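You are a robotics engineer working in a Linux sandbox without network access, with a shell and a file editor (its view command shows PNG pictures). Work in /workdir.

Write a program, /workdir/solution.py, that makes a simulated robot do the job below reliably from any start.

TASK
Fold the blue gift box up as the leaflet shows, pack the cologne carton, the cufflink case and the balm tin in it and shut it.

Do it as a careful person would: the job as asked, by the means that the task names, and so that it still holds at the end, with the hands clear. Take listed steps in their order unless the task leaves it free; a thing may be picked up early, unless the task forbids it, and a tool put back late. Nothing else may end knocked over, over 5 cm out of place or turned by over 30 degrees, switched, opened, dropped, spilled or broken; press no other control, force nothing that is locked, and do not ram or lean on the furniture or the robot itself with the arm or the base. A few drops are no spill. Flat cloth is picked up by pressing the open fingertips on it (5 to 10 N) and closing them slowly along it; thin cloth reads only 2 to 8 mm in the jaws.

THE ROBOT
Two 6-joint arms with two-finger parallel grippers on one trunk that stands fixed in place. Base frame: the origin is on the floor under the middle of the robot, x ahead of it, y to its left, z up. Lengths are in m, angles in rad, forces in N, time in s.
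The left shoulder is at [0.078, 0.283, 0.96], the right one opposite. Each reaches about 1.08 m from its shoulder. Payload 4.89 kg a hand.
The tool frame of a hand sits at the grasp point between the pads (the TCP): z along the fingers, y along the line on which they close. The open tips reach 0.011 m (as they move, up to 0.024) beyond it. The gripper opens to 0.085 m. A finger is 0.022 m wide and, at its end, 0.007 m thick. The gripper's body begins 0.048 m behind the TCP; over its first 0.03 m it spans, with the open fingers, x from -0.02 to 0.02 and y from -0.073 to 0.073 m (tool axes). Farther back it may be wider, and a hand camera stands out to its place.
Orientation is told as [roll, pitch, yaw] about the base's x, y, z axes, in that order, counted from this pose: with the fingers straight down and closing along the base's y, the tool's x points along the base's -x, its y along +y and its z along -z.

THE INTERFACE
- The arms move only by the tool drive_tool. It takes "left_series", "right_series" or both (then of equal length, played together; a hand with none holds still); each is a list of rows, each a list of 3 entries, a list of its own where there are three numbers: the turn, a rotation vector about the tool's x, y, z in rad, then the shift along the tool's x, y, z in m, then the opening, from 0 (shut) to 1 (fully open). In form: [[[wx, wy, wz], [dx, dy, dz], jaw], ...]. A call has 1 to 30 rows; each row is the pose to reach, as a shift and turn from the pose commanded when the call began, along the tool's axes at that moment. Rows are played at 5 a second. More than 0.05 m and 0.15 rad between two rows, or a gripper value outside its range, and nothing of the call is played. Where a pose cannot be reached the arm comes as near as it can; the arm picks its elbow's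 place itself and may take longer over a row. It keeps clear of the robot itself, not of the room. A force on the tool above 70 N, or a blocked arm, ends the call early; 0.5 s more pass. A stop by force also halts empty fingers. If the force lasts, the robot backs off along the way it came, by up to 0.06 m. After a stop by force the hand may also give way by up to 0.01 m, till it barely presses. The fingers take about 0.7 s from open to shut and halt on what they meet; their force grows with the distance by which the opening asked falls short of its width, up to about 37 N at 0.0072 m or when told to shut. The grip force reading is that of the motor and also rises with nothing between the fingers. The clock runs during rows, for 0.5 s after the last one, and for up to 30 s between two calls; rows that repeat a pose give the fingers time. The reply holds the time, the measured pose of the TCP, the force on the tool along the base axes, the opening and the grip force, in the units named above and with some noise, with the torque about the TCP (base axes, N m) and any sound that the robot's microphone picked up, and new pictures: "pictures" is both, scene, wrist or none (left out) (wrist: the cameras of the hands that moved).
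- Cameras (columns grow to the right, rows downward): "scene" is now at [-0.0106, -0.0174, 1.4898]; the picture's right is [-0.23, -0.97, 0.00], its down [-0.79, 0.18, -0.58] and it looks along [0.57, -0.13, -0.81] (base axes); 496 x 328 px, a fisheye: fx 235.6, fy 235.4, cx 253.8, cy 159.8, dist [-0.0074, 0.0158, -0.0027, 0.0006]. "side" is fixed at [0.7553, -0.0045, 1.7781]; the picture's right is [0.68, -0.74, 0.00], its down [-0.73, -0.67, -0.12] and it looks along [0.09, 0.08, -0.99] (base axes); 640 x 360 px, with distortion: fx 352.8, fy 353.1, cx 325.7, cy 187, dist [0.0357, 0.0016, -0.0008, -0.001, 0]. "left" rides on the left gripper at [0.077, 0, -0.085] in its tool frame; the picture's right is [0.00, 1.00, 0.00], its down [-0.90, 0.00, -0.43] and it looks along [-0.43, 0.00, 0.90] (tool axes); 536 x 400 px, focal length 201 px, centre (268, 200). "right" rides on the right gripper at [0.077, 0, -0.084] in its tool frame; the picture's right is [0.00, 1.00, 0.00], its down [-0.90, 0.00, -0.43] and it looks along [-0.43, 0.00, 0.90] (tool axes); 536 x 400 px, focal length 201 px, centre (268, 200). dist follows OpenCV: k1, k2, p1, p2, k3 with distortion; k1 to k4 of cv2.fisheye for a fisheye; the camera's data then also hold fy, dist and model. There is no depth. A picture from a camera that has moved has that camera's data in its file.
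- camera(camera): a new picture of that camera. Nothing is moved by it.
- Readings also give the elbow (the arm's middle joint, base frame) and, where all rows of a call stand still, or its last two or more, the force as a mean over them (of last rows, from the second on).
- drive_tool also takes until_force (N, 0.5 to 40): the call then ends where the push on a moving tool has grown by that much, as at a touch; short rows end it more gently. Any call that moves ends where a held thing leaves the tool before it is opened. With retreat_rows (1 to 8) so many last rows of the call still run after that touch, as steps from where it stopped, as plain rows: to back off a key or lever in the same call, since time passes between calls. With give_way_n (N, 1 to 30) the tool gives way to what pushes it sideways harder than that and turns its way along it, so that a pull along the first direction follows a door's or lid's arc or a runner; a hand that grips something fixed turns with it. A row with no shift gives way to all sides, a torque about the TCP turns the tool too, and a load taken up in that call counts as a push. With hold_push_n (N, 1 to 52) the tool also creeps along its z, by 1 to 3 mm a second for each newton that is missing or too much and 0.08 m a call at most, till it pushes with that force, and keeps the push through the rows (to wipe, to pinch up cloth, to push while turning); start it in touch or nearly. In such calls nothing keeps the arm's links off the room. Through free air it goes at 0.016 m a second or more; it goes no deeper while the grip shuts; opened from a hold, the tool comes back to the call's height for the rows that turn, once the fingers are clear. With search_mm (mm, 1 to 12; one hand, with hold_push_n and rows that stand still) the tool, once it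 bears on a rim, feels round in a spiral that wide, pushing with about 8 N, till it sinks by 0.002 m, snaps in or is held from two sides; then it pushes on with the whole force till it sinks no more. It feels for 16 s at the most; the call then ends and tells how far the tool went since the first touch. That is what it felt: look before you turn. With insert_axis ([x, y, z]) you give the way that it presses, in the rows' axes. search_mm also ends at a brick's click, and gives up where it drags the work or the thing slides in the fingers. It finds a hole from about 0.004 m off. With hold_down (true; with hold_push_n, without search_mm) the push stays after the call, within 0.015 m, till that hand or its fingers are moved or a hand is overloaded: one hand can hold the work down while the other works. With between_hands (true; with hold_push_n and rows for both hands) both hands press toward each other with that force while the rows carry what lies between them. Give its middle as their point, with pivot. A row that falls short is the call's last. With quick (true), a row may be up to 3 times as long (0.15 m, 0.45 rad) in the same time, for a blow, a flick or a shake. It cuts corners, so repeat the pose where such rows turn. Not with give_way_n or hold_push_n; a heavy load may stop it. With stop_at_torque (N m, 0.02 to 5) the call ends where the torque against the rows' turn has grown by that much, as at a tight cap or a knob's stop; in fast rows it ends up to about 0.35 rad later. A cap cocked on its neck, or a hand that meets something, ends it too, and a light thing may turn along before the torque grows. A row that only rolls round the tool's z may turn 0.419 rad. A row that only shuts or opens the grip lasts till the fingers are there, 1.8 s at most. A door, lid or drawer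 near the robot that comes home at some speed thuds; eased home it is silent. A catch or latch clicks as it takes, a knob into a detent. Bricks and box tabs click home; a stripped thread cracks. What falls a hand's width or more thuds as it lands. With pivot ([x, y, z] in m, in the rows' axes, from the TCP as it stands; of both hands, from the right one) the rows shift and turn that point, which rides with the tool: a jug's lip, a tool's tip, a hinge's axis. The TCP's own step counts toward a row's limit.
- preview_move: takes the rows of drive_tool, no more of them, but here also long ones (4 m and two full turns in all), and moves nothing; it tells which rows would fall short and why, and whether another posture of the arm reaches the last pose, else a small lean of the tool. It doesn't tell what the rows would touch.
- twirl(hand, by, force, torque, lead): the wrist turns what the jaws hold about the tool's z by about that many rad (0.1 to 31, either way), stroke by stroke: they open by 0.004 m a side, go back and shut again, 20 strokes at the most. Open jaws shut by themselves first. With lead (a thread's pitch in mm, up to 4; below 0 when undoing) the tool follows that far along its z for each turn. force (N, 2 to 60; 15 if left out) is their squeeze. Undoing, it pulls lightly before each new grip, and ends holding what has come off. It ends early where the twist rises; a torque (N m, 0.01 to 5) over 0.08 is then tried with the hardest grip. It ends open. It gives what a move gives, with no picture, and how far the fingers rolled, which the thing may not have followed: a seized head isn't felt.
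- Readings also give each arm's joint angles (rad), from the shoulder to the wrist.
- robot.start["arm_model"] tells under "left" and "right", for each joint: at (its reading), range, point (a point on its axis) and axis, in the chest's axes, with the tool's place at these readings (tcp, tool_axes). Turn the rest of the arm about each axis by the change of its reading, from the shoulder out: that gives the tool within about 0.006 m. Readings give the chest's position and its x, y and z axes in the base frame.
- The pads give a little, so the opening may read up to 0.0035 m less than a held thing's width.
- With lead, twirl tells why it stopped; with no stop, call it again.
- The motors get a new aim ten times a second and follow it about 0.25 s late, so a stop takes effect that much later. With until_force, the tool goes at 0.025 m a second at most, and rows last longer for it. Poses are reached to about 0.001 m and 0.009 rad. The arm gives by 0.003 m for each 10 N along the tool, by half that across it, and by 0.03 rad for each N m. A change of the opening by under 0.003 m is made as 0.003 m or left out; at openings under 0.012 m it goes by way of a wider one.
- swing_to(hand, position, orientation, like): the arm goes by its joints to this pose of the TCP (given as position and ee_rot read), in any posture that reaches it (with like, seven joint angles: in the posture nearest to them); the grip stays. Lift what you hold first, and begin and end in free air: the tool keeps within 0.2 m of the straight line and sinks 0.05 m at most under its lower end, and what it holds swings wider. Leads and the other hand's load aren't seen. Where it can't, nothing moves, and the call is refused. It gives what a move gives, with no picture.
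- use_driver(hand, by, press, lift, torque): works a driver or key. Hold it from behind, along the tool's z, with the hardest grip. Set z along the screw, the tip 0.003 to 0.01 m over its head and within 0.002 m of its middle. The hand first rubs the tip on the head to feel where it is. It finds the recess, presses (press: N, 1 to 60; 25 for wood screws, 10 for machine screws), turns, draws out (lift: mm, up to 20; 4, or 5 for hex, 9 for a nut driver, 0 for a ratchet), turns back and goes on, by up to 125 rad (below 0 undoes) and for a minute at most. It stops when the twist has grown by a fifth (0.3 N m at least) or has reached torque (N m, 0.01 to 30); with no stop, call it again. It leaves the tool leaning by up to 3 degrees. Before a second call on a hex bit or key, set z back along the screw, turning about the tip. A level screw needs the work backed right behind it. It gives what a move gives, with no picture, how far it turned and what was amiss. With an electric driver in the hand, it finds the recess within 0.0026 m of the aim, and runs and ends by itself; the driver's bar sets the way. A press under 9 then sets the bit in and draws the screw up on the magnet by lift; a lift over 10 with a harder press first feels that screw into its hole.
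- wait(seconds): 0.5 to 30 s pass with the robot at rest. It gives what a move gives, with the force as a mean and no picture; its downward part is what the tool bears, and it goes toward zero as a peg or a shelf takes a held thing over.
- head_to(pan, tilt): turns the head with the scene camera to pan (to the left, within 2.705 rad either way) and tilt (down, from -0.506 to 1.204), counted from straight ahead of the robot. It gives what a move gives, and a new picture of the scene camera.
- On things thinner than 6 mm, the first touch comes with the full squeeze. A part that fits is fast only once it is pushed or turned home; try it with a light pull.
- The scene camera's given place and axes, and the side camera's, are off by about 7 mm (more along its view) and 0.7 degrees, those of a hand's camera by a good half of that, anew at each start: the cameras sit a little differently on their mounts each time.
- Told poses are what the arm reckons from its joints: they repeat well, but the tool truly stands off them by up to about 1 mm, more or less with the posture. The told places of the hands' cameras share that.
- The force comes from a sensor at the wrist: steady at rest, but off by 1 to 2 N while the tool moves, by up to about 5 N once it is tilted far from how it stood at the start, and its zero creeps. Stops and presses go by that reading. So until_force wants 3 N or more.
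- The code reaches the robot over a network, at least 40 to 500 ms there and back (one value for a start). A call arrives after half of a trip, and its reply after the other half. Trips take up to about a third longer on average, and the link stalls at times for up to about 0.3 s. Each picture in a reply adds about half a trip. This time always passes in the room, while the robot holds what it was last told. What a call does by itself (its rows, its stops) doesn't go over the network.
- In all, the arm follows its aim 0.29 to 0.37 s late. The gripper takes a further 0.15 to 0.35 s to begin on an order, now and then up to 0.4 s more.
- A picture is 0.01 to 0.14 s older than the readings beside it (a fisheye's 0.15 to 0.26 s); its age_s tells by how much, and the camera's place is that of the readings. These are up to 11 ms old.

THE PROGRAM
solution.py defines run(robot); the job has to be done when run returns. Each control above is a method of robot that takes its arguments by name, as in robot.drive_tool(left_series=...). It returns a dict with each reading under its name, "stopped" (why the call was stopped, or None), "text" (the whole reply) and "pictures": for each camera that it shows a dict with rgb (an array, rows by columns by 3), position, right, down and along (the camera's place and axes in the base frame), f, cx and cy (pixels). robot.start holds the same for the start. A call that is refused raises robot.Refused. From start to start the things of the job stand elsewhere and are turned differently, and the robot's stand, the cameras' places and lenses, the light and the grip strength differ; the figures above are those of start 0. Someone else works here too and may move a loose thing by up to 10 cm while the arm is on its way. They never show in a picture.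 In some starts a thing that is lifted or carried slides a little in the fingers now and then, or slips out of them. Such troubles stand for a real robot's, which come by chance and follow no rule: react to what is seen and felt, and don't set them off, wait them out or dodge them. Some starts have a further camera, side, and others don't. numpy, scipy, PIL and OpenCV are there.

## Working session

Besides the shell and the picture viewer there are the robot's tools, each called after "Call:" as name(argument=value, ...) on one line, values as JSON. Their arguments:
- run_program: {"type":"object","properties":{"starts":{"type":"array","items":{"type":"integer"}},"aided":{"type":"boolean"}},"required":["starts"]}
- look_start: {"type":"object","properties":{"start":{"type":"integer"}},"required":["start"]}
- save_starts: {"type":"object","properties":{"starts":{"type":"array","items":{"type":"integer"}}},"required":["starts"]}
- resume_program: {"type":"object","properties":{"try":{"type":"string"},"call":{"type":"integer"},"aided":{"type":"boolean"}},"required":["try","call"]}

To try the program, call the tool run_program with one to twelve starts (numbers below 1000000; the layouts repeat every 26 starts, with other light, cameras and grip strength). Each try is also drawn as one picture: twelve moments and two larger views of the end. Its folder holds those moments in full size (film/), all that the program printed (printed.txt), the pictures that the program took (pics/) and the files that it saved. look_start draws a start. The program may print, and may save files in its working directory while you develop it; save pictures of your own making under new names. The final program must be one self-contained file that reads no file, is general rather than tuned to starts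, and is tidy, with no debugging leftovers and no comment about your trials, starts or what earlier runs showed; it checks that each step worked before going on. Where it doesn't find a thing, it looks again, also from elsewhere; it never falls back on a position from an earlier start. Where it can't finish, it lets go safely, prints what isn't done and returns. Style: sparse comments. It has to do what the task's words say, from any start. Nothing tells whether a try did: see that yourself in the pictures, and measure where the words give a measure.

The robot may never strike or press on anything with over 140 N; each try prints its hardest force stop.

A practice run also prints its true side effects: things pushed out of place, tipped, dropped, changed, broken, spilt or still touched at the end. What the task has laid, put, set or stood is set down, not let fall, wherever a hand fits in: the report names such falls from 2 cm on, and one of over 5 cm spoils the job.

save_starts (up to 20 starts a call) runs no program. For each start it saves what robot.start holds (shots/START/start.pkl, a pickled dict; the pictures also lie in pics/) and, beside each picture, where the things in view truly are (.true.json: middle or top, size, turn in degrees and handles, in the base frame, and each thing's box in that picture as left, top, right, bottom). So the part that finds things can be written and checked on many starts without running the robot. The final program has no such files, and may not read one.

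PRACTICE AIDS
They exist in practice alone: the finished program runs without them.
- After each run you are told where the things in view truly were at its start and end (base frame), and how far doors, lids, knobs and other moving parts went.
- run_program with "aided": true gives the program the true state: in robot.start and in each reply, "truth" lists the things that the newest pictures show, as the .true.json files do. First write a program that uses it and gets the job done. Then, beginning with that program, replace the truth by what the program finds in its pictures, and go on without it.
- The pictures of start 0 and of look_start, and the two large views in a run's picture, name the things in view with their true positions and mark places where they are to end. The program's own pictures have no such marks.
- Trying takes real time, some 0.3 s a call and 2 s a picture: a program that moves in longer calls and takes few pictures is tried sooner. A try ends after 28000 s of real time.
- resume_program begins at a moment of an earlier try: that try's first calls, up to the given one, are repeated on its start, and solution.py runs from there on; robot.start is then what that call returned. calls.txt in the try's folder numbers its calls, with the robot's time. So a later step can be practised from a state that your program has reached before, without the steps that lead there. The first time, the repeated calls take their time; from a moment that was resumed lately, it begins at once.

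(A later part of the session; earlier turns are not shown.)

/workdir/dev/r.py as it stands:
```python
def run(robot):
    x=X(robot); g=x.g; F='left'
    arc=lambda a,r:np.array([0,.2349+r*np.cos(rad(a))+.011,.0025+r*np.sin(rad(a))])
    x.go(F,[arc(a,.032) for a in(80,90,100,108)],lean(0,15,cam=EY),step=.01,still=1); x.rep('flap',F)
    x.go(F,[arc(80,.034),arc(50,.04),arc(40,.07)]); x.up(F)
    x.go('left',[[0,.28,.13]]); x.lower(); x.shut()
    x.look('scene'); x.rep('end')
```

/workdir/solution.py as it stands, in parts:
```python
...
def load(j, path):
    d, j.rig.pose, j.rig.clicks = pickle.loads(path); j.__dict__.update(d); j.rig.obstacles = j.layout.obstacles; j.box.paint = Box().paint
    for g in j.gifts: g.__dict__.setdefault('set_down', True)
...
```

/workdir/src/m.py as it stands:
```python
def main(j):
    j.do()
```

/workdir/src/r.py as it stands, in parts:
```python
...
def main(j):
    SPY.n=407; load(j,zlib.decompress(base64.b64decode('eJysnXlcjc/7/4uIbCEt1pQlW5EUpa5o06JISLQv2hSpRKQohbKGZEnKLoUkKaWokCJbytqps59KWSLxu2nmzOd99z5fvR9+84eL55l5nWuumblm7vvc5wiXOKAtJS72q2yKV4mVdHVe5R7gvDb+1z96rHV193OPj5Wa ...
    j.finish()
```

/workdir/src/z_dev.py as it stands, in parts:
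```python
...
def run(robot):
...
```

Call:
run_program(starts=[0,2,4,22], aided=true)

```text
start 0: the program ran to its end; ended at 927 s after 377 calls; force stops 0; side effects: none; picture: runs/049_start0/film.png
truly, at the start (base frame, m): blue gift box middle [0.809, 0.103, 0.741], turned -8.0 degrees; cologne carton middle [0.99, 0.021, 0.751], turned -3.0 degrees; blue gift box inside top [0.809, 0.105, 0.743], turned -8.0 degrees; cufflink case middle [0.535, -0.058, 0.751], turned -31.0 degrees; balm tin middle [1.02, 0.122, 0.75], turned 142.0 degrees; gift box leaflet middle [0.794, 0.528, 0.873], turned 8.0 degrees; blue gift box left lid wing middle [0.728, 0.295, 0.741], turned to 0.0 degrees (shut 90.0, open 0.0); blue gift box lid flap middle [0.844, 0.358, 0.741], turned to -0.0 degrees (shut 90.0, open 0.0); blue gift box lid middle [0.833, 0.278, 0.741], turned to -0.0 degrees (shut 90.0, open 0.0); blue gift box left back ear middle [0.705, 0.208, 0.741], turned to 0.0 degrees (shut 90.0, open 0.0); blue gift box back wall middle [0.822, 0.193, 0.741], turned to -0.0 degrees (shut 90.0, open 0.0); blue gift box right lid wing middle [0.939, 0.266, 0.741], turned to 0.0 degrees (shut 90.0, open 0.0); blue gift box left side middle [0.692, 0.119, 0.741], turned to -0.0 degrees (shut 90.0, open 0.0); blue gift box right back ear middle [0.938, 0.176, 0.741], turned to 0.0 degrees (shut 90.0, open 0.0); blue gift box left front ear middle [0.68, 0.03, 0.741], turned to -0.0 degrees (shut 90.0, open 0.0); blue gift box inner wall middle [0.789, -0.046, 0.741], turned to -0.0 degrees (shut 90.0, open 0.0)
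truly, at the end (base frame, m): blue gift box middle [0.679, 0.042, 0.742], turned -4.0 degrees; cologne carton middle [0.884, -0.052, 0.751], turned -3.0 degrees; blue gift box inside top [0.679, 0.043, 0.743], turned -4.0 degrees; cufflink case middle [0.533, 0.333, 0.751], turned -29.0 degrees; balm tin middle [0.917, 0.136, 0.75], turned 142.0 degrees; blue gift box left side middle [0.585, 0.048, 0.768], turned to 84.6 degrees (shut 90.0, open 0.0); blue gift box inner wall middle [0.673, -0.03, 0.804], turned to 47.8 degrees (shut 90.0, open 0.0); blue gift box left front ear middle [0.61, -0.01, 0.771], turned to 98.2 degrees (shut 90.0, open 0.0); blue gift box left back ear middle [0.591, 0.138, 0.768], turned to -0.7 degrees (shut 90.0, open 0.0); blue gift box wall top middle [0.672, -0.054, 0.787], turned to 48.9 degrees (shut 90.0, open 0.0); blue gift box right front ear middle [0.738, -0.024, 0.77], turned to 88.6 degrees (shut 90.0, open 0.0); blue gift box front wall middle [0.673, -0.038, 0.763], turned to 52.7 degrees (shut 90.0, open 0.0); blue gift box right side middle [0.772, 0.035, 0.768], turned to 85.5 degrees (shut 90.0, open 0.0); blue gift box back wall middle [0.685, 0.132, 0.742], turned to -0.0 degrees (shut 90.0, open 0.0); blue gift box left lid wing middle [0.585, 0.228, 0.742], turned to 0.0 degrees (shut 90.0, open 0.0); blue gift box right back ear middle [0.782, 0.124, 0.768], turned to -7.2 degrees (shut 90.0, open 0.0)
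truly, parts that move: blue gift box left lid wing turns from 90 (shut) to 0 (open) degrees: 0 at the start, 0 to 0 on the way, 0 at the end; blue gift box lid flap turns from 90 (shut) to 0 (open) degrees: -0 at the start, -0 to -0 on the way, 0 at the end; blue gift box lid turns from 90 (shut) to 0 (open) degrees: -0 at the start, -0 to 0.1 on the way, 0 at the end; blue gift box left back ear turns from 90 (shut) to 0 (open) degrees: 0 at the start, -14.1 to 0.3 on the way, -0.7 at the end; blue gift box back wall turns from 90 (shut) to 0 (open) degrees: -0 at the start, -0.7 to -0 on the way, -0 at the end; blue gift box right lid wing turns from 90 (shut) to 0 (open) degrees: 0 at the start, 0 to 0 on the way, 0 at the end; blue gift box left side turns from 90 (shut) to 0 (open) degrees: -0 at the start, -0 to 141.4 on the way, 84.6 at the end; blue gift box right back ear turns from 90 (shut) to 0 (open) degrees: 0 at the start, -19 to 0 on the way, -7.2 at the end
FAILED Trouble('the tabs of the front wall have not clicked home')

start 2: the program ran to its end; ended at 1138 s after 455 calls; force stops 0; side effects: none; picture: runs/049_start2/film.png
truly, at the start (base frame, m): blue gift box middle [0.792, -0.008, 0.741], turned -4.0 degrees; cologne carton middle [1.035, -0.075, 0.751], turned 159.0 degrees; blue gift box inside top [0.792, -0.007, 0.743], turned -4.0 degrees; cufflink case middle [0.601, 0.131, 0.751], turned 122.0 degrees; balm tin middle [1.078, 0.152, 0.75], turned 167.0 degrees; blue gift box left lid wing middle [0.7, 0.179, 0.741], turned to 0.0 degrees (shut 90.0, open 0.0); blue gift box left back ear middle [0.682, 0.091, 0.741], turned to 0.0 degrees (shut 90.0, open 0.0); blue gift box lid flap middle [0.812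, 0.248, 0.741], turned to -0.0 degrees (shut 90.0, open 0.0); gift box leaflet middle [0.766, 0.524, 0.873], turned 8.0 degrees; blue gift box lid middle [0.806, 0.167, 0.741], turned to -0.0 degrees (shut 90.0, open 0.0); blue gift box left front ear middle [0.668, -0.089, 0.741], turned to -0.0 degrees (shut 90.0, open 0.0); blue gift box back wall middle [0.799, 0.082, 0.741], turned to -0.0 degrees (shut 90.0, open 0.0); blue gift box left side middle [0.674, 0.001, 0.741], turned to -0.0 degrees (shut 90.0, open 0.0); blue gift box inner wall middle [0.781, -0.158, 0.741], turned to -0.0 degrees (shut 90.0, open 0.0); blue gift box wall top middle [0.783, -0.129, 0.741], turned to -0.0 degrees (shut 90.0, open 0.0); blue gift box front wall middle [0.785, -0.099, 0.741], turned to -0.0 degrees (shut 90.0, open 0.0)
truly, at the end (base frame, m): blue gift box middle [0.718, -0.012, 0.741], turned -1.0 degrees; cologne carton middle [0.72, -0.008, 0.754], turned 91.0 degrees; blue gift box inside top [0.718, -0.01, 0.743], turned -1.0 degrees; cufflink case middle [0.584, 0.279, 0.751], turned 122.0 degrees; balm tin middle [1.145, 0.211, 0.75], turned 163.0 degrees; blue gift box right side middle [0.81, -0.013, 0.768], turned to 89.1 degrees (shut 90.0, open 0.0); blue gift box wall top middle [0.718, -0.073, 0.795], turned to 86.7 degrees (shut 90.0, open 0.0); blue gift box right back ear middle [0.782, 0.046, 0.768], turned to 95.2 degrees (shut 90.0, open 0.0); blue gift box right front ear middle [0.78, -0.073, 0.768], turned to 89.6 degrees (shut 90.0, open 0.0); blue gift box inner wall middle [0.718, -0.069, 0.769], turned to 92.5 degrees (shut 90.0, open 0.0); blue gift box front wall middle [0.718, -0.076, 0.768], turned to 89.5 degrees (shut 90.0, open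 0.0); blue gift box back wall middle [0.719, 0.071, 0.76], turned to 44.1 degrees (shut 90.0, open 0.0); blue gift box right lid wing middle [0.804, 0.12, 0.836], turned to 97.0 degrees (shut 90.0, open 0.0); blue gift box left back ear middle [0.656, 0.046, 0.768], turned to 96.4 degrees (shut 90.0, open 0.0); blue gift box lid middle [0.72, 0.132, 0.82], turned to 0.2 degrees (shut 90.0, open 0.0); blue gift box left front ear middle [0.655, -0.072, 0.768], turned to 89.6 degrees (shut 90.0, open 0.0)
truly, parts that move: blue gift box left lid wing turns from 90 (shut) to 0 (open) degrees: 0 at the start, 0 to 158 on the way, 94.6 at the end; blue gift box left back ear turns from 90 (shut) to 0 (open) degrees: 0 at the start, -21.9 to 163.2 on the way, 96.4 at the end; blue gift box lid flap turns from 90 (shut) to 0 (open) degrees: -0 at the start, -0 to 98.6 on the way, 57.5 at the end; blue gift box lid turns from 90 (shut) to 0 (open) degrees: -0 at the start, -0 to 1.5 on the way, 0.2 at the end; blue gift box left front ear turns from 90 (shut) to 0 (open) degrees: -0 at the start, -21.9 to 162.7 on the way, 89.6 at the end; blue gift box back wall turns from 90 (shut) to 0 (open) degrees: -0 at the start, -0.6 to 90.6 on the way, 44.1 at the end; blue gift box left side turns from 90 (shut) to 0 (open) degrees: -0 at the start, -0 to 144 on the way, 89.2 at the end; blue gift box inner wall turns from 90 (shut) to 0 (open) degrees: -0 at the start, -0.5 to 118 on the way, 92.5 at the end
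FAILED NoRoom('the balm tin cannot be moved')

start 4: the program ran to its end; ended at 831 s after 315 calls; force stops 0; side effects: gift box front is still touched; gift box roll is still touched; gift box inner is still touched; picture: runs/049_start4/film.png
truly, at the start (base frame, m): blue gift box middle [0.765, 0.006, 0.741], turned -149.0 degrees; cologne carton middle [1.005, 0.074, 0.751], turned -26.0 degrees; blue gift box inside top [0.766, 0.004, 0.743], turned -149.0 degrees; cufflink case middle [0.59, -0.146, 0.751], turned 113.0 degrees; balm tin middle [1.042, -0.036, 0.75], turned 156.0 degrees; blue gift box inner wall middle [0.689, 0.135, 0.741], turned to -0.0 degrees (shut 90.0, open 0.0); blue gift box right front ear middle [0.617, 0.023, 0.741], turned to -0.0 degrees (shut 90.0, open 0.0); blue gift box right lid wing middle [0.764, -0.203, 0.741], turned to 0.0 degrees (shut 90.0, open 0.0); blue gift box wall top middle [0.703, 0.11, 0.741], turned to -0.0 degrees (shut 90.0, open 0.0); blue gift box right back ear middle [0.709, -0.132, 0.741], turned to 0.0 degrees (shut 90.0, open 0.0); blue gift box front wall middle [0.719, 0.084, 0.741], turned to -0.0 degrees (shut 90.0, open 0.0); blue gift box right side middle [0.663, -0.054, 0.741], turned to -0.0 degrees (shut 90.0, open 0.0); blue gift box lid middle [0.854, -0.146, 0.741], turned to 0.0 degrees (shut 90.0, open 0.0); blue gift box lid flap middle [0.895, -0.216, 0.741], turned to -0.0 degrees (shut 90.0, open 0.0); blue gift box back wall middle [0.811, -0.072, 0.741], turned to -0.0 degrees (shut 90.0, open 0.0); blue gift box left front ear middle [0.821, 0.143, 0.741], turned to -0.0 degrees (shut 90.0, open 0.0)
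truly, at the end (base frame, m): blue gift box middle [0.678, -0.015, 0.742], turned -155.0 degrees; cologne carton middle [0.808, 0.164, 0.751], turned -26.0 degrees; blue gift box inside top [0.679, -0.017, 0.743], turned -155.0 degrees; cufflink case middle [0.917, 0.153, 0.751], turned 113.0 degrees; balm tin middle [0.88, -0.051, 0.75], turned 157.0 degrees; blue gift box left front ear middle [0.709, 0.067, 0.769], turned to 89.8 degrees (shut 90.0, open 0.0); blue gift box wall top middle [0.652, 0.04, 0.796], turned to 69.3 degrees (shut 90.0, open 0.0); blue gift box inner wall middle [0.653, 0.037, 0.771], turned to 110.8 degrees (shut 90.0, open 0.0); blue gift box front wall middle [0.651, 0.043, 0.768], turned to 90.3 degrees (shut 90.0, open 0.0); blue gift box right front ear middle [0.595, 0.013, 0.769], turned to 89.8 degrees (shut 90.0, open 0.0); blue gift box right side middle [0.594, -0.054, 0.768], turned to 88.3 degrees (shut 90.0, open 0.0); blue gift box left side middle [0.761, 0.024, 0.768], turned to 88.3 degrees (shut 90.0, open 0.0); blue gift box right back ear middle [0.633, -0.136, 0.768], turned to -0.5 degrees (shut 90.0, open 0.0); blue gift box left back ear middle [0.803, -0.055, 0.768], turned to -7.5 degrees (shut 90.0, open 0.0); blue gift box back wall middle [0.717, -0.097, 0.742], turned to 0.0 degrees (shut 90.0, open 0.0); blue gift box lid middle [0.753, -0.174, 0.742], turned to -0.0 degrees (shut 90.0, open 0.0)
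truly, parts that move: blue gift box inner wall turns from 90 (shut) to 0 (open) degrees: -0 at the start, -0 to 128.2 on the way, 110.8 at the end; blue gift box right front ear turns from 90 (shut) to 0 (open) degrees: -0 at the start, -13.6 to 162 on the way, 89.8 at the end; blue gift box right lid wing turns from 90 (shut) to 0 (open) degrees: 0 at the start, 0 to 0 on the way, 0 at the end; blue gift box wall top turns from 90 (shut) to 0 (open) degrees: -0 at the start, -0.3 to 85.5 on the way, 69.3 at the end; blue gift box right back ear turns from 90 (shut) to 0 (open) degrees: 0 at the start, -13.6 to 0.1 on the way, -0.5 at the end; blue gift box front wall turns from 90 (shut) to 0 (open) degrees: -0 at the start, -0 to 94.1 on the way, 90.3 at the end; blue gift box right side turns from 90 (shut) to 0 (open) degrees: -0 at the start, -0 to 141.2 on the way, 88.3 at the end; blue gift box lid turns from 90 (shut) to 0 (open) degrees: 0 at the start, -0.1 to 0 on the way, -0 at the end
FAILED Trouble('the left hand was held up on its way')

start 22: the program ran to its end; ended at 71 s after 24 calls; force stops 0; side effects: none; picture: runs/049_start22/film.png
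truly, at the start (base frame, m): blue gift box middle [0.661, -0.351, 0.741], turned -26.0 degrees; cologne carton middle [0.718, -0.58, 0.751], turned -5.0 degrees; blue gift box inside top [0.662, -0.35, 0.743], turned -26.0 degrees; cufflink case middle [0.428, -0.293, 0.751], turned 171.0 degrees; balm tin middle [0.734, -0.739, 0.75], turned -144.0 degrees; blue gift box left lid wing middle [0.642, -0.144, 0.741], turned to 0.0 degrees (shut 90.0, open 0.0); blue gift box left front ear middle [0.516, -0.382, 0.741], turned to -0.0 degrees (shut 90.0, open 0.0); blue gift box left back ear middle [0.593, -0.219, 0.741], turned to 0.0 degrees (shut 90.0, open 0.0); blue gift box inner wall middle [0.596, -0.487, 0.741], turned to -0.0 degrees (shut 90.0, open 0.0); blue gift box wall top middle [0.609, -0.46, 0.741], turned to -0.0 degrees (shut 90.0, open 0.0); blue gift box left side middle [0.554, -0.3, 0.741], turned to -0.0 degrees (shut 90.0, open 0.0); blue gift box front wall middle [0.622, -0.433, 0.741], turned to -0.0 degrees (shut 90.0, open 0.0); blue gift box lid flap middle [0.772, -0.119, 0.741], turned to -0.0 degrees (shut 90.0, open 0.0); blue gift box lid middle [0.737, -0.192, 0.741], turned to -0.0 degrees (shut 90.0, open 0.0); blue gift box back wall middle [0.7, -0.269, 0.741], turned to -0.0 degrees (shut 90.0, open 0.0); blue gift box right front ear middle [0.729, -0.483, 0.741], turned to -0.0 degrees (shut 90.0, open 0.0)
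truly, at the end (base frame, m): blue gift box middle [0.661, -0.351, 0.742], turned -26.0 degrees; cologne carton middle [0.718, -0.58, 0.751], turned -5.0 degrees; blue gift box inside top [0.662, -0.35, 0.743], turned -26.0 degrees; cufflink case middle [0.428, -0.293, 0.751], turned 171.0 degrees; balm tin middle [0.734, -0.739, 0.75], turned -144.0 degrees; blue gift box left back ear middle [0.593, -0.219, 0.742], turned to 0.0 degrees (shut 90.0, open 0.0); blue gift box back wall middle [0.7, -0.27, 0.741], turned to -0.0 degrees (shut 90.0, open 0.0); blue gift box left lid wing middle [0.642, -0.144, 0.742], turned to 0.0 degrees (shut 90.0, open 0.0); blue gift box lid middle [0.737, -0.192, 0.742], turned to 0.0 degrees (shut 90.0, open 0.0); blue gift box left side middle [0.555, -0.301, 0.742], turned to 0.0 degrees (shut 90.0, open 0.0); blue gift box lid flap middle [0.772, -0.119, 0.742], turned to -0.0 degrees (shut 90.0, open 0.0); blue gift box right back ear middle [0.806, -0.321, 0.742], turned to 0.0 degrees (shut 90.0, open 0.0); blue gift box left front ear middle [0.516, -0.382, 0.742], turned to -0.0 degrees (shut 90.0, open 0.0); blue gift box right lid wing middle [0.834, -0.236, 0.742], turned to 0.0 degrees (shut 90.0, open 0.0); blue gift box front wall middle [0.622, -0.433, 0.741], turned to 0.0 degrees (shut 90.0, open 0.0); blue gift box right side middle [0.768, -0.402, 0.742], turned to 0.0 degrees (shut 90.0, open 0.0)
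truly, parts that move: blue gift box left lid wing turns from 90 (shut) to 0 (open) degrees: 0 at the start, 0 to 0 on the way, 0 at the end; blue gift box left front ear turns from 90 (shut) to 0 (open) degrees: -0 at the start, -0 to -0 on the way, -0 at the end; blue gift box left back ear turns from 90 (shut) to 0 (open) degrees: 0 at the start, 0 to 0 on the way, 0 at the end; blue gift box inner wall turns from 90 (shut) to 0 (open) degrees: -0 at the start, -0 to -0 on the way, -0 at the end; blue gift box wall top turns from 90 (shut) to 0 (open) degrees: -0 at the start, -0 to -0 on the way, -0 at the end; blue gift box left side turns from 90 (shut) to 0 (open) degrees: -0 at the start, -0 to -0 on the way, 0 at the end; blue gift box front wall turns from 90 (shut) to 0 (open) degrees: -0 at the start, -0 to -0 on the way, 0 at the end; blue gift box lid flap turns from 90 (shut) to 0 (open) degrees: -0 at the start, -0 to -0 on the way, -0 at the end
FAILED Trouble('the left arm has no room for its move')
```

```bash
cd /workdir; cat > dev/lg <<'E'
#!/bin/sh
# lg [run[_startN]] [width] : logs without the routine lines
for d in $(ls -d /workdir/runs/$(printf %03d ${1%%_*})_*${1#*_} 2>/dev/null || ls -d /workdir/runs/$(printf %03d ${1%%_*})_*); do echo "== $d"; cut -c1-${2:-200} $d/log.txt; done
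E
dev/lg 49_start0 190; dev/lg 49_start22
```

```text
== /workdir/runs/049_start0
  28 look_at_box 0.809 0.103 352 err(0.2 0.1 -0.5) q0.97
  28 survey z0.7396 0.809 0.103 352 err(0.2 0.1 -0.5) | leaflet [81.4 43.6  0.   8.1] | col [990  21 740  -4] err(-0.2 -0.4 1 t0) bal [1020  123  740   15] err(0.1 -1.2 0 t0) cuf [534 -60 74
28 78s prepare 
  30 look_at col [989  22 740  -3] err(0.5 -0.6 -0 t0)
30 87s park cologne carton
30 87s carry cologne carton right -3>-3
  40 carry None
  42 look_at col [974 -68 740  -3] err(-0.3 -1.2 0 t0)
  44 look_at cuf [533 -57 740 150] err(1.9 -1.2 -1 t0)
44 119s park cufflink case
44 119s carry cufflink case left -30>-30
  55 carry None
  57 look_at cuf [547 318 740 150] err(2.0 0.4 -0 t0)
57 150s slide_box [668.8  42.9   0.  352.5]
   !! 64 ['stopped in row 9 (left hand): the held thing left the tool; the commanded pose is now the measured one']
   !! 66 ['stopped in row 3 (left hand): the held thing left the tool; the commanded pose is now the measured one']
  71 look_at_box 0.684 0.064 356 err(0.3 -0.2 -0.6) q0.97
  77 look_at col [974 -68 740  -3] err(-0.3 -1.2 -0 t0)
77 194s park cologne carton
77 194s carry cologne carton right -3>-3
  87 carry None
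  89 look_at col [884 -52 740  -3] err(0.3 0.0 0 t0)
89 218s slide_box [668.8  42.9   0.  352.5]
   !! 95 ['stopped in row 3 (left hand): the held thing left the tool; the commanded pose is now the measured one']
  100 look_at_box 0.672 0.050 354 err(0.3 -0.1 0.1) q0.97
  102 look_at bal [1019  121  740   -7] err(0.7 0.8 0 t0)
102 249s park balm tin
102 249s carry balm tin left -7>-7
   !! 108 ['stopped in row 4 (left hand): the held thing left the tool; the commanded pose is now the measured one']
  113 carry None
  115 look_at bal [916 135 740   8] err(1.0 1.1 0 t0)
115 275s fold (('side', -1), 148, 'right')
  144 look_at_box 0.673 0.050 354 err(0.8 -0.0 0.3) s-=84 q0.98
144 341s fold (('side', 1), 148, 'right')
  171 look_at_box 0.674 0.050 354 err(0.4 -0.1 -0.5) s-=84 s+=85/85 e+-=0/-7 e++=0/-7 q0.94
171 406s sweep (('ear', -1, -1), 160)
  185 look_at_box 0.675 0.051 354 err(0.9 0.1 0.2) s-=80 e--=99/98 s+=85/85 e+-=0/-7 e++=0/-7 q0.93
185 448s sweep (('ear', 1, -1), 160)
  199 look_at_box 0.676 0.051 354 err(0.9 -0.3 0.3) s-=80 e--=99/98 s+=81/81 e+-=96/95 e++=0/-7 q0.94
199 490s fold ('front', 90, 'right')
  227 look_at_box 0.677 0.052 354 err(0.6 0.4 -0.6) s-=80 e--=98/98 s+=81/81 e+-=96/95 e++=0/-7 q0.94
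227 544s fold ('front', 90, 'right')
  256 look_at_box 0.678 0.053 354 err(0.8 0.4 -0.7) fr=45/43 s-=80 e--=98/98 s+=81/81 e+-=95/95 e++=0/-7 q0.95
256 602s lock_front 
   !! 282 ['stopped in row 3 (right hand): the held thing left the tool; the commanded pose is now the measured one']
  TROUBLE 286 ('the tabs of the front wall have not clicked home',) [('persist', 1147), ('fold_step', 1737), ('lock_front', 1670)]
  292 look_at_box 0.680 0.069 356 err(0.6 0.2 -0.6) fr=54/53 to=48/49 in=39/39 s-=84 e--=87/89 s+=86/86 e+-=87/89 e++=0/-7 q0.95
  294 look_at cuf [547 317 740 150] err(2.0 0.6 -0 t0)
294 708s park cufflink case
294 708s carry cufflink case left -30>-30
  304 carry None
  306 look_at cuf [531 332 740 151] err(1.7 0.8 0 t0)
306 731s lock_front 
   !! 316 ['stopped in row 3 (right hand): the held thing left the tool; the commanded pose is now the measured one']
   !! 326 ['stopped in row 3 (right hand): the held thing left the tool; the commanded pose is now the measured one']
   !! 330 ['stopped in row 3 (right hand): the held thing left the tool; the commanded pose is now the measured one']
   !! 338 ['stopped in row 3 (right hand): the held thing left the tool; the commanded pose is now the measured one']
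  TROUBLE 342 ('the tabs of the front wall have not clicked home',) [('persist', 1147), ('fold_step', 1737), ('lock_front', 1670)]
  348 look_at_box 0.678 0.040 356 err(0.1 -0.1 0.2) fr=53/53 to=47/49 in=51/49 s-=84 e--=85/88 s+=85/86 e+-=84/88 e++=0/-7 q0.94
348 834s lock_front 
   !! 376 ['stopped in row 3 (right hand): the held thing left the tool; the commanded pose is now the measured one']
  TROUBLE 377 ('the tabs of the front wall have not clicked home',) [('persist', 1147), ('fold_step', 1737), ('lock_front', 1670)]
FAILED at 377 Trouble('the tabs of the front wall have not clicked home') [('fold_up', 1746), ('persist', 1147), ('fold_step', 1737), ('lock_front', 1670)]
end 377 927s real 1198 cpu 46
== /workdir/runs/049_start22
  TROUBLE 23 ('the left arm finds no free way',) [('survey', 1198), ('look_at_box', 1278), ('overview', 1125), ('travel', 1088)]
  TROUBLE 24 ('the left arm has no room for its move',) [('survey', 1159), ('must', 243), ('move', 210)]
  TROUBLE 24 ('the left arm has no room for its move',) [('survey', 1159), ('must', 243), ('move', 210)]
FAILED at 24 Trouble('the left arm has no room for its move') [('persist', 1147), ('survey', 1159), ('must', 243), ('move', 210)]
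end 24 71s real 88 cpu 14
```

```bash
cd /workdir; dev/lg 49_start2 170 | grep -v "look_at_box\|sweep\| fold" ; dev/lg 49_start4 190 | tail -22
```

```text
== /workdir/runs/049_start2
  28 survey z0.7391 0.792 -0.009 356 err(-0.5 0.9 -0.5) | leaflet [78.1 43.3  0.   8.4] | col [1035  -74  739  159] err(0.1 -1.4 -0 t0) bal [1077  157  739   -9] err(1.3 
28 78s prepare 
  30 look_at cuf [600 130 739 123] err(1.3 1.5 -1 t0)
30 88s park cufflink case
30 88s carry cufflink case left 33>33
  40 carry None
  42 look_at cuf [583 278 739 123] err(0.9 1.1 -1 t0)
42 112s slide_box [702.5 -29.    0.  356.5]
   !! 49 ['stopped in row 3 (left hand): the held thing left the tool; the commanded pose is now the measured one']
  56 look_at col [1036  -73  739  160] err(-1.3 -2.5 -1 t0)
56 145s park cologne carton
56 145s drag_gift cologne carton
  67 look_at col [885 238 739 160] err(1.2 2.2 -1 t0)
  69 look_at bal [1079  149  739    9] err(-0.7 2.8 0 t0)
69 177s park balm tin
69 177s drag_gift balm tin
  86 look_at bal [1145  209  739   13] err(-0.4 2.2 0 t0)
  88 look_at bal [1146  209  739    4] err(-1.0 2.5 0 t0)
88 216s park balm tin
88 216s drag_gift balm tin
  TROUBLE 88 ('the balm tin cannot be moved',) [('prepare', 1750), ('fetch_gifts', 1475), ('bring_nearer', 1464), ('park', 1454), ('drag_gift', 1367)]
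204 501s lock_front 
   !! 229 ['stopped in row 1 (right hand): the held thing left the tool; the commanded pose is now the measured one']
   !! 234 ['stopped in row 4 (right hand): the held thing left the tool; the commanded pose is now the measured one']
  TROUBLE 235 ('the tabs of the front wall have not clicked home',) [('persist', 1147), ('fold_step', 1737), ('lock_front', 1670)]
241 603s lock_front 
   !! 259 ['heard: click, click']
406 1025s lower_tray 
414 1041s pack cologne carton
  416 look_at col [885 238 739 160] err(1.0 2.5 -1 t0)
416 1046s carry cologne carton left -20>-90
  427 carry None
  433 look_at col [721  -7 742  91] err(-0.9 -1.0 -0 t0)
433 1089s pack balm tin
  435 look_at bal [1147  208  739   13] err(-1.7 2.5 0 t0)
435 1093s park balm tin
435 1093s drag_gift balm tin
  TROUBLE 435 ('the balm tin cannot be moved',) [('pack_all', 1754), ('pack', 1708), ('bring_nearer', 1464), ('park', 1454), ('drag_gift', 1367)]
441 1107s pack cologne carton
  443 look_at col [721  -7 742  91] err(-0.7 -0.9 0 t0)
443 1111s pack balm tin
  445 look_at bal [1146  209  739    8] err(-0.6 2.4 0 t0)
445 1115s park balm tin
445 1115s drag_gift balm tin
  TROUBLE 445 ('the balm tin cannot be moved',) [('pack_all', 1754), ('pack', 1708), ('bring_nearer', 1464), ('park', 1454), ('drag_gift', 1367)]
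451 1129s pack cologne carton
  453 look_at col [721  -7 742  91] err(-0.7 -1.0 -0 t0)
453 1133s pack balm tin
  455 look_at bal [1146  208  739    7] err(-1.0 2.5 0 t0)
455 1138s park balm tin
455 1138s drag_gift balm tin
  TROUBLE 455 ('the balm tin cannot be moved',) [('pack_all', 1754), ('pack', 1708), ('bring_nearer', 1464), ('park', 1454), ('drag_gift', 1367)]
FAILED at 455 NoRoom('the balm tin cannot be moved') [('persist', 1147), ('pack_all', 1754), ('pack', 1708), ('bring_nearer', 1464), ('park', 1454), ('drag_gift', 1367)]
end 455 1138s real 1368 cpu 45
  163 look_at_box 0.673 -0.018 206 err(0.7 -0.9 0.6) s-=84 e--=0/-8 e-+=0/-8 s+=85/84 q0.95
163 416s sweep (('ear', -1, -1), 160)
  177 look_at_box 0.674 -0.018 207 err(0.6 -1.1 0.5) s-=78 e--=95/95 e-+=0/-8 s+=85/84 q0.94
177 459s sweep (('ear', 1, -1), 160)
  191 look_at_box 0.675 -0.018 207 err(1.0 -0.5 0.5) s-=78 e--=95/95 e-+=0/-8 s+=80/80 e+-=97/97 q0.93
191 501s fold ('front', 90, 'left')
  220 look_at_box 0.676 -0.020 206 err(0.2 -0.3 0.6) fr=43/43 s-=78 e--=94/95 e-+=0/-8 s+=80/80 e+-=96/97 q0.92
220 561s lock_front 
   !! 249 ['stopped in row 5 (left hand): the held thing left the tool; the commanded pose is now the measured one']
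  TROUBLE 250 ('the tabs of the front wall have not clicked home',) [('persist', 1147), ('fold_step', 1737), ('lock_front', 1670)]
  256 look_at_box 0.691 -0.043 205 err(0.8 -1.3 0.2) fr=53/53 to=48/48 in=44/44 s-=85 e--=86/88 e-+=0/-8 s+=84/84 e+-=82/88 q0.91
256 666s lock_front 
   !! 266 ['stopped in row 3 (left hand): the held thing left the tool; the commanded pose is now the measured one']
   !! 288 ['stopped in row 4 (left hand): the held thing left the tool; the commanded pose is now the measured one']
  TROUBLE 289 ('the tabs of the front wall have not clicked home',) [('persist', 1147), ('fold_step', 1737), ('lock_front', 1670)]
  295 look_at_box 0.679 -0.015 206 err(0.8 -0.5 0.2) fr=53/53 to=45/50 in=51/47 s-=84 e--=86/88 s+=85/84 e+-=81/88 q0.88
295 776s lock_front 
   !! 304 ['stopped in row 16 (left hand): the held thing left the tool; the commanded pose is now the measured one']
   FORCE 306 56.98929724079777
  TROUBLE 315 ('the left hand was held up on its way',) [('persist', 1147), ('fold_step', 1737), ('lock_front', 1664), ('follow', 1543), ('must', 244)]
FAILED at 315 Trouble('the left hand was held up on its way') [('fold_up', 1746), ('persist', 1147), ('fold_step', 1737), ('lock_front', 1664), ('follow', 1543), ('must', 244)]
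end 315 831s real 1093 cpu 34
```

```bash
cd /workdir; cat dev/raw; cat > dev/raw <<'E'
#!/bin/sh
# raw RUN[_startN] FROM TO
d=$(ls -d /workdir/runs/$(printf %03d ${1%%_*})_*${1#*_} 2>/dev/null || ls -d /workdir/runs/$(printf %03d ${1%%_*})_* | head -1)
awk -v a=$2 -v b=$3 '$1>=a && $1<=b' $d/raw.txt | sed 's/  */ /g; s/\[ /[/g; s/ \]/]/g'
E
dev/raw 49_start0 257 286; echo; dev/raw 47 229 249
```

```text
#!/bin/sh
# raw run from to
awk -v a=$2 -v b=$3 '$1>=a && $1<=b' /workdir/runs/$(printf %03d $1)_*/raw.txt | sed 's/  */ /g; s/\[ /[/g; s/ \]/]/g' | cut -c1-140
257 d l [42.1 25.3 15.7] [1.5 0.9 0.1] w0.0/29 [39.3 -121.4 210.2] [-0.1 0.2 0.] w0.0/30
258 d r [42. 25.4 15.7] [1.8 0.9 0.3] w0.0/29 [41.9 -197.1 46.9] [0.6 0.7 1.1] w48.3/0
259 d l [42.2 25.5 4.3] [-2. 1.4 11.7] w0.0/28 [41.6 -197.2 47.1] [0.4 0.8 0.8] w48.3/0
260 d l [42.3 25.4 4.2] [-4.7 1.1 21.3] w0.0/29 [41.4 -197.2 47.3] [0.5 0.7 0.8] w48.3/0
261 d l [42.4 25.4 4.2] [-3.2 1.6 25.4] w0.0/29 [41.2 -196.9 47.4] [0.7 0.7 0.7] w48.3/0
262 d r [42.6 25.4 4.2] [-2.6 1.3 25.1] w0.0/29 [41.1 -93.2 83.7] [-0.4 -0.7 0.3] w48.3/0
263 d r [42.8 25.6 4.2] [-1.8 1.8 24.4] w0.0/29 [41.7 -48.1 48.2] [-0.6 -4.5 17.6] w50.0/4
264 d r [42.8 25.7 4.3] [-2.2 2. 25.1] w0.0/30 [42.2 -50.5 21.3] [1. 1.2 5.2] w53.7/1
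265 d r [43. 25.6 4.3] [-1.6 1.3 24.4] w0.0/29 [41.7 -60.2 22.3] [-0.3 0.8 7.9] w35.1/14
266 d r [43. 25.6 4.3] [-1.7 1.5 25.1] w0.0/29 [41.4 -61.3 24.6] [-1. -0.4 0.] w35.1/12
267 d r [43.1 25.6 4.3] [-1.6 1.3 24.9] w0.0/29 [41.7 -61.4 27.2] [-0.4 -0.9 0.3] w35.1/12
268 d r [43.1 25.7 4.3] [-1.6 1.6 25.1] w0.0/29 [41.3 -60.8 29.] [0.8 -1.3 -0.1] w35.1/13
269 d r [43.2 25.7 4.3] [-1.4 1.7 24.7] w0.0/29 [41.5 -60.5 32.1] [-1.3 -1.3 -0.7] w35.1/13
270 d l [-60.7 -58.9 74.] [1.8 1.5 1.2] w0.0/29 [42.1 -60.3 32.] [-0.1 -0.5 1.] w35.1/12
271 d l [-60.7 -59. 67.5] [1.2 0.7 8.1] w0.0/26 [42.1 -60.5 31.9] [0.4 -1.2 0.4] w35.1/12
272 d l [-60.6 -59.5 67.1] [-0.2 1.5 17.2] w0.0/27 [42. -60.4 31.9] [1. -1.7 0.] w35.1/12
273 d l [-60.6 -59.4 66.9] [0.7 1. 21.9] w0.0/27 [42.1 -60.4 31.9] [1.1 -1.6 0.] w35.1/11
274 d r [-60.5 -57.9 66.4] [-0.6 4.6 21.7] w0.0/27 [42.1 -60.2 24.7] [0. -1.9 4.6] w35.1/11
275 d r [-60.5 -58.7 65.7] [0. 3.2 20.9] w0.0/27 [42.1 -60.6 23.8] [0.2 -2. 3.1] w35.1/10
276 d l [-60.5 -58.7 65.4] [-1.1 3.3 27.8] w0.0/27 [42.1 -60.5 23.8] [1.1 -1.3 2.9] w35.1/11
277 d r [-60.2 -59.2 64.6] [-0.3 2.3 25.8] w0.0/27 [42. -60.8 23.1] [0.9 -0.5 1.9] w35.1/11
278 d r [-60.2 -59.4 64.] [-0.1 2. 24.8] w0.0/26 [42. -61. 22.9] [0.8 -1.3 1.4] w35.1/11
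279 d l [-60.2 -59.4 63.8] [-1.1 2.1 33.8] w0.0/27 [41.9 -60.6 23.2] [1.1 -0.1 1.5] w35.1/11
280 d r [-60.2 -59.3 63.7] [-0.7 1.7 33.7] w0.0/27 [42. -60.6 23.2] [1.3 0.2 1.7] w35.1/11
281 d r [-60.1 -59.3 63.6] [-0.7 1.9 33.3] w0.0/27 [41.9 -60.6 23.2] [1.3 -0.1 1.9] w35.1/11
282 d r [-60. -59.4 64.4] [0.1 1.7 5.4] w0.0/27 [41.8 -60.7 25.1] [-1.8 -1.2 4.9] w35.1/1
283 d l [-59.8 -59.6 63.1] [-0.3 2.2 37.3] w0.0/27 [41.9 -61.1 26.1] [1.2 -1.1 4.5] w34.8/1
284 d r [-59.7 -59.4 63.1] [-0.3 2.7 37.1] w0.0/27 [41.9 -60.1 24.6] [0.1 0. 8.7] w35.1/1
285 d l [-60.7 9.6 78.5] [2.4 1.5 1.2] w0.0/29 [41.8 -60.5 22.5] [-1.4 -0.6 6.6] w35.1/1
286 d r [-60.8 9.6 78.6] [1.9 1.6 1.5] w0.0/29 [41.7 -61.5 118.8] [-0.3 0.2 0.2] w29.7/0

229 d l [42.9 25. 15.5] [0.1 1.1 -1.1] w0.0/34 [38.9 -121.9 209.9] [-0.6 0.8 -0.7] w0.0/34
230 d r [42.8 25. 15.6] [-0.2 0.9 -1.5] w0.0/34 [42.5 -196.8 46.2] [0.6 -0.9 -0.7] w47.9/0
231 d l [42.6 24.9 4.4] [-3. -0.8 12.] w0.0/33 [42.3 -197. 46.5] [0.9 -1.3 0.] w47.9/0
232 d l [42.6 24.9 4.4] [-5.8 -2.2 21.7] w0.0/34 [42.2 -197.1 46.6] [0.3 -1.2 -0.4] w47.9/0
233 d r [43. 25.2 4.4] [-4.4 -1.7 21.6] w0.0/34 [42. -93.1 83.8] [0.8 -2. -0.8] w47.9/0
234 d r [43.2 25.3 4.5] [-3.3 -1.5 20.9] w0.0/34 [42. -47.2 42.1] [1.7 -0.3 4.3] w48.4/2
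235 d r [43.3 25.4 4.5] [-3.4 -1.5 21.1] w0.0/34 [42. -50.9 17.5] [0.6 -0.3 1.9] w47.9/0
236 d r [43.7 25.5 4.5] [-2.2 -0.8 20.7] w0.0/34 [41.4 -62. 16.] [-1.8 -2. 0.2] w9.5/29
237 d l [-60.8 -58.7 73.8] [-0.3 -0.1 0.1] w0.0/34 [42.2 -60.7 16.1] [0. 0. -0.1] w9.2/30
238 d l [-60.8 -58.6 65.2] [-0.4 -0.6 4.2] w0.0/33 [42.1 -60.6 16.1] [-0.2 0.3 0.3] w9.2/30
239 d l [-60.8 -58.6 64.9] [-2.5 -1.7 18.3] w0.0/34 [42.1 -60.6 16.1] [0.6 1.3 0.] w9.2/30
240 d l [-60.6 -58.6 64.6] [-2. -1.6 22.] w0.0/33 [42. -60.7 16.1] [1. 1.1 0.1] w9.2/30
241 d r [-60.7 -58.3 63.4] [-1.8 -0.7 18.9] w0.0/32 [41.9 -60.9 16.4] [-0.8 -0.4 -0.5] w12.0/0
242 d r [-60.7 -58.3 63.4] [-1.3 -0.5 18.6] w0.0/32 [41.7 -60.7 16.4] [-0.8 -0.2 -0.1] w30.0/0
243 d l [-60.8 -58.3 62.6] [-4.3 -0.2 30.3] w0.0/32 [41.5 -60.8 16.6] [-0.9 -0.4 0.1] w30.0/0
244 d l [-60.4 10.4 80.4] [0. -0.7 -0.2] w0.0/34 [41.7 -60.4 16.2] [-1. 0.1 0.1] w30.0/0
245 d r [-60.4 10.5 80.4] [-0. -1.2 0.] w0.0/34 [41.7 -60.9 119.8] [-1.3 -0.4 -1.] w30.0/0
246 d r [-60.5 10.5 80.6] [-0.1 -0.2 0.1] w0.0/34 [40.4 -119.7 209.8] [-0.3 0.1 -0.5] w0.0/32
247 d l [40.5 150.3 210.2] [-0.8 -0. 0.] w0.0/34 [39.8 -119.8 210.1] [-0.6 0.6 -0.3] w0.0/32
```

```bash
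cd /workdir; cat > dev/rs <<'E'
#!/usr/bin/env python3
# rs RUN[_startN] CALL 'code' : builds solution.py for resume_program
import sys,glob,base64,zlib,os
r=sys.argv[1].split('_'); call,code=int(sys.argv[2]),sys.argv[3]
b=base64.b64encode(zlib.compress(open(glob.glob(f'/workdir/runs/{int(r[0]):03d}_{r[1] if len(r)>1 else "*"}/state{call:03d}.pkl')[0],'rb').read())).decode()
open('/workdir/src/r.py','w').write(f"import base64,zlib\ndef main(j):\n    SPY.n={call}; load(j,zlib.decompress(base64.b64decode('{b}')))\n"+''.join('    '+l+'\n' for l in code.split('\n')))
os.system('/workdir/src/mk r.py')
E
cat dev/m.py; dev/rs 49_start0 256 "
rig=j.rig; way,worker,helper=j.best_way('inner')
j.take_stand(way, worker, helper, way.path[0]); j.pin(helper, way.holder, 26)
j.follow(worker, *way.rise, pace=.01, still=1); peek('rise')
for k in (0,3,5,7):
    j.follow(worker, *way.over[k:{0:3,3:5,5:7,7:9}[k]], pace=.005, still=2); peek('over%d'%k)
for at in way.down:
    j.follow(worker, at, pace=.005, still=2); peek('down')
"
```

```text
import sys,glob,cv2,numpy as np
# m.py run scale cols idx... (indices into sorted pics)
F=sorted(glob.glob('/workdir/runs/%03d_*/pics/*.png'%int(sys.argv[1]))); k=float(sys.argv[2]); c=int(sys.argv[3])
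I=[cv2.resize(cv2.imread(F[int(i)]),(int(536*k),int(400*k)),interpolation=cv2.INTER_AREA) for i in sys.argv[4:]]
I+=[I[0]*0]*(-len(I)%c); cv2.imwrite('/workdir/v/a.png',np.vstack([np.hstack(I[i:i+c]) for i in range(0,len(I),c)]))
```

Call:
resume_program(try="049_start0", call=256, aided=true)

```text
start 0: the program ran to its end; ended at 633 s after 29 calls; force stops 0; side effects: gift box is still touched; gift box inner is still touched; picture: runs/050_start0/film.png
truly, at the start (base frame, m): blue gift box middle [0.809, 0.103, 0.741], turned -8.0 degrees; cologne carton middle [0.99, 0.021, 0.751], turned -3.0 degrees; blue gift box inside top [0.809, 0.105, 0.743], turned -8.0 degrees; cufflink case middle [0.535, -0.058, 0.751], turned -31.0 degrees; balm tin middle [1.02, 0.122, 0.75], turned 142.0 degrees; gift box leaflet middle [0.794, 0.528, 0.873], turned 8.0 degrees; blue gift box left lid wing middle [0.728, 0.295, 0.741], turned to 0.0 degrees (shut 90.0, open 0.0); blue gift box lid flap middle [0.844, 0.358, 0.741], turned to -0.0 degrees (shut 90.0, open 0.0); blue gift box lid middle [0.833, 0.278, 0.741], turned to -0.0 degrees (shut 90.0, open 0.0); blue gift box left back ear middle [0.705, 0.208, 0.741], turned to 0.0 degrees (shut 90.0, open 0.0); blue gift box back wall middle [0.822, 0.193, 0.741], turned to -0.0 degrees (shut 90.0, open 0.0); blue gift box right lid wing middle [0.939, 0.266, 0.741], turned to 0.0 degrees (shut 90.0, open 0.0); blue gift box left side middle [0.692, 0.119, 0.741], turned to -0.0 degrees (shut 90.0, open 0.0); blue gift box right back ear middle [0.938, 0.176, 0.741], turned to 0.0 degrees (shut 90.0, open 0.0); blue gift box left front ear middle [0.68, 0.03, 0.741], turned to -0.0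 degrees (shut 90.0, open 0.0); blue gift box inner wall middle [0.789, -0.046, 0.741], turned to -0.0 degrees (shut 90.0, open 0.0)
truly, at the end (base frame, m): blue gift box middle [0.68, 0.053, 0.741], turned -7.0 degrees; cologne carton middle [0.884, -0.052, 0.751], turned -3.0 degrees; blue gift box inside top [0.68, 0.055, 0.743], turned -7.0 degrees; cufflink case middle [0.549, 0.318, 0.751], turned -30.0 degrees; balm tin middle [0.917, 0.136, 0.75], turned 142.0 degrees; blue gift box right front ear middle [0.736, -0.014, 0.77], turned to 91.1 degrees (shut 90.0, open 0.0); blue gift box inner wall middle [0.675, 0.01, 0.777], turned to 83.4 degrees (shut 90.0, open 0.0); blue gift box front wall middle [0.673, -0.011, 0.768], turned to 89.6 degrees (shut 90.0, open 0.0); blue gift box wall top middle [0.673, -0.008, 0.796], turned to 60.0 degrees (shut 90.0, open 0.0); blue gift box right side middle [0.773, 0.042, 0.768], turned to 86.9 degrees (shut 90.0, open 0.0); blue gift box back wall middle [0.691, 0.143, 0.741], turned to 0.0 degrees (shut 90.0, open 0.0); blue gift box right back ear middle [0.787, 0.131, 0.768], turned to -7.3 degrees (shut 90.0, open 0.0); blue gift box left front ear middle [0.61, 0.001, 0.77], turned to 91.6 degrees (shut 90.0, open 0.0); blue gift box left side middle [0.588, 0.064, 0.768], turned to 86.6 degrees (shut 90.0, open 0.0); blue gift box left back ear middle [0.598, 0.153, 0.768], turned to -0.7 degrees (shut 90.0, open 0.0); blue gift box lid middle [0.701, 0.228, 0.742], turned to -0.0 degrees (shut 90.0, open 0.0)
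truly, parts that move: blue gift box left lid wing turns from 90 (shut) to 0 (open) degrees: 0 at the start, 0 to 0 on the way, 0 at the end; blue gift box lid flap turns from 90 (shut) to 0 (open) degrees: -0 at the start, -0 to -0 on the way, 0 at the end; blue gift box lid turns from 90 (shut) to 0 (open) degrees: -0 at the start, -0 to -0 on the way, -0 at the end; blue gift box left back ear turns from 90 (shut) to 0 (open) degrees: 0 at the start, -14.1 to 0.3 on the way, -0.7 at the end; blue gift box back wall turns from 90 (shut) to 0 (open) degrees: -0 at the start, -0 to -0 on the way, 0 at the end; blue gift box right lid wing turns from 90 (shut) to 0 (open) degrees: 0 at the start, 0 to 0 on the way, 0 at the end; blue gift box left side turns from 90 (shut) to 0 (open) degrees: -0 at the start, -0 to 141.4 on the way, 86.6 at the end; blue gift box right back ear turns from 90 (shut) to 0 (open) degrees: 0 at the start, -19 to 0 on the way, -7.3 at the end
```

```bash
cd /workdir; dev/lg 50 | cut -c1-150; dev/raw 50 262 290 | cut -d']' -f3- ; ls runs/050_start0/pics | head -30 | tr '\n' ' '; python3 dev/m.py 50 .8 3 4 6 8 10 12 14
```

```text
== /workdir/runs/050_start0
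   peek 264 rise iw=3 rs=81 wt=6 rbe=-7 rfe=95 fw=86 lfe=98 ls=80
   peek 267 over0 iw=11 rs=81 wt=15 rbe=-7 rfe=114 fw=93 lfe=111 ls=80
   peek 270 over3 iw=13 rs=81 wt=33 rbe=-7 rfe=119 fw=94 lfe=114 ls=80
   peek 273 over5 iw=13 rs=81 wt=56 rbe=-7 rfe=111 fw=93 lfe=109 ls=80
   peek 276 over7 iw=30 rs=82 wt=54 rbe=-7 rfe=112 fw=93 lfe=111 ls=82
   peek 279 down iw=45 rs=84 wt=49 rbe=-7 rfe=111 fw=92 lfe=110 ls=84
   peek 282 down iw=84 rs=89 wt=61 rbe=-7 rfe=89 fw=87 lfe=89 ls=89
   peek 285 down iw=83 rs=87 wt=60 rbe=-7 rfe=91 fw=90 lfe=92 ls=87
end 285 632s real 44 cpu 1
 w0.0/29 [41.3 -93.6 83.6] [0.4 -0.5 0.2] w48.3/0
 w0.0/30 [41.4 -68.3 77.3] [-0.4 -2.3 3.6] w48.9/0
 w0.0/29 [41.7 -57.4 68.3] [0.6 -0.2 5.4] w49.1/2
 w0.0/29 [41.6 -49.8 55.6] [1.7 0.9 5.8] w49.1/2
 w0.0/29 [41.8 -48.5 47.9] [-0.8 -4.5 15.7] w50.0/4
 w0.0/29 [42.1 -48.6 43.3] [-4.7 -6.1 30.8] w51.6/10
 w0.0/29 [41.8 -47.6 31.6] [2.3 -1. 5.3] w50.0/2
 w0.0/29 [41.8 -50.8 18.3] [0. 0.6 3.1] w48.3/1
297_right.json 297_right.png 305_left.json 305_left.png 306_right.json 306_right.png 308_left.json 308_left.png 309_right.json 309_right.png 311_left.json 311_left.png 312_right.json 312_right.png 314_left.json 314_left.png 315_right.json 315_right.png 317_left.json 317_left.png 318_right.json 318_right.png 320_left.json 320_left.png 321_right.json 321_right.png 323_left.json 323_left.png 324_right.json 324_right.png 
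```

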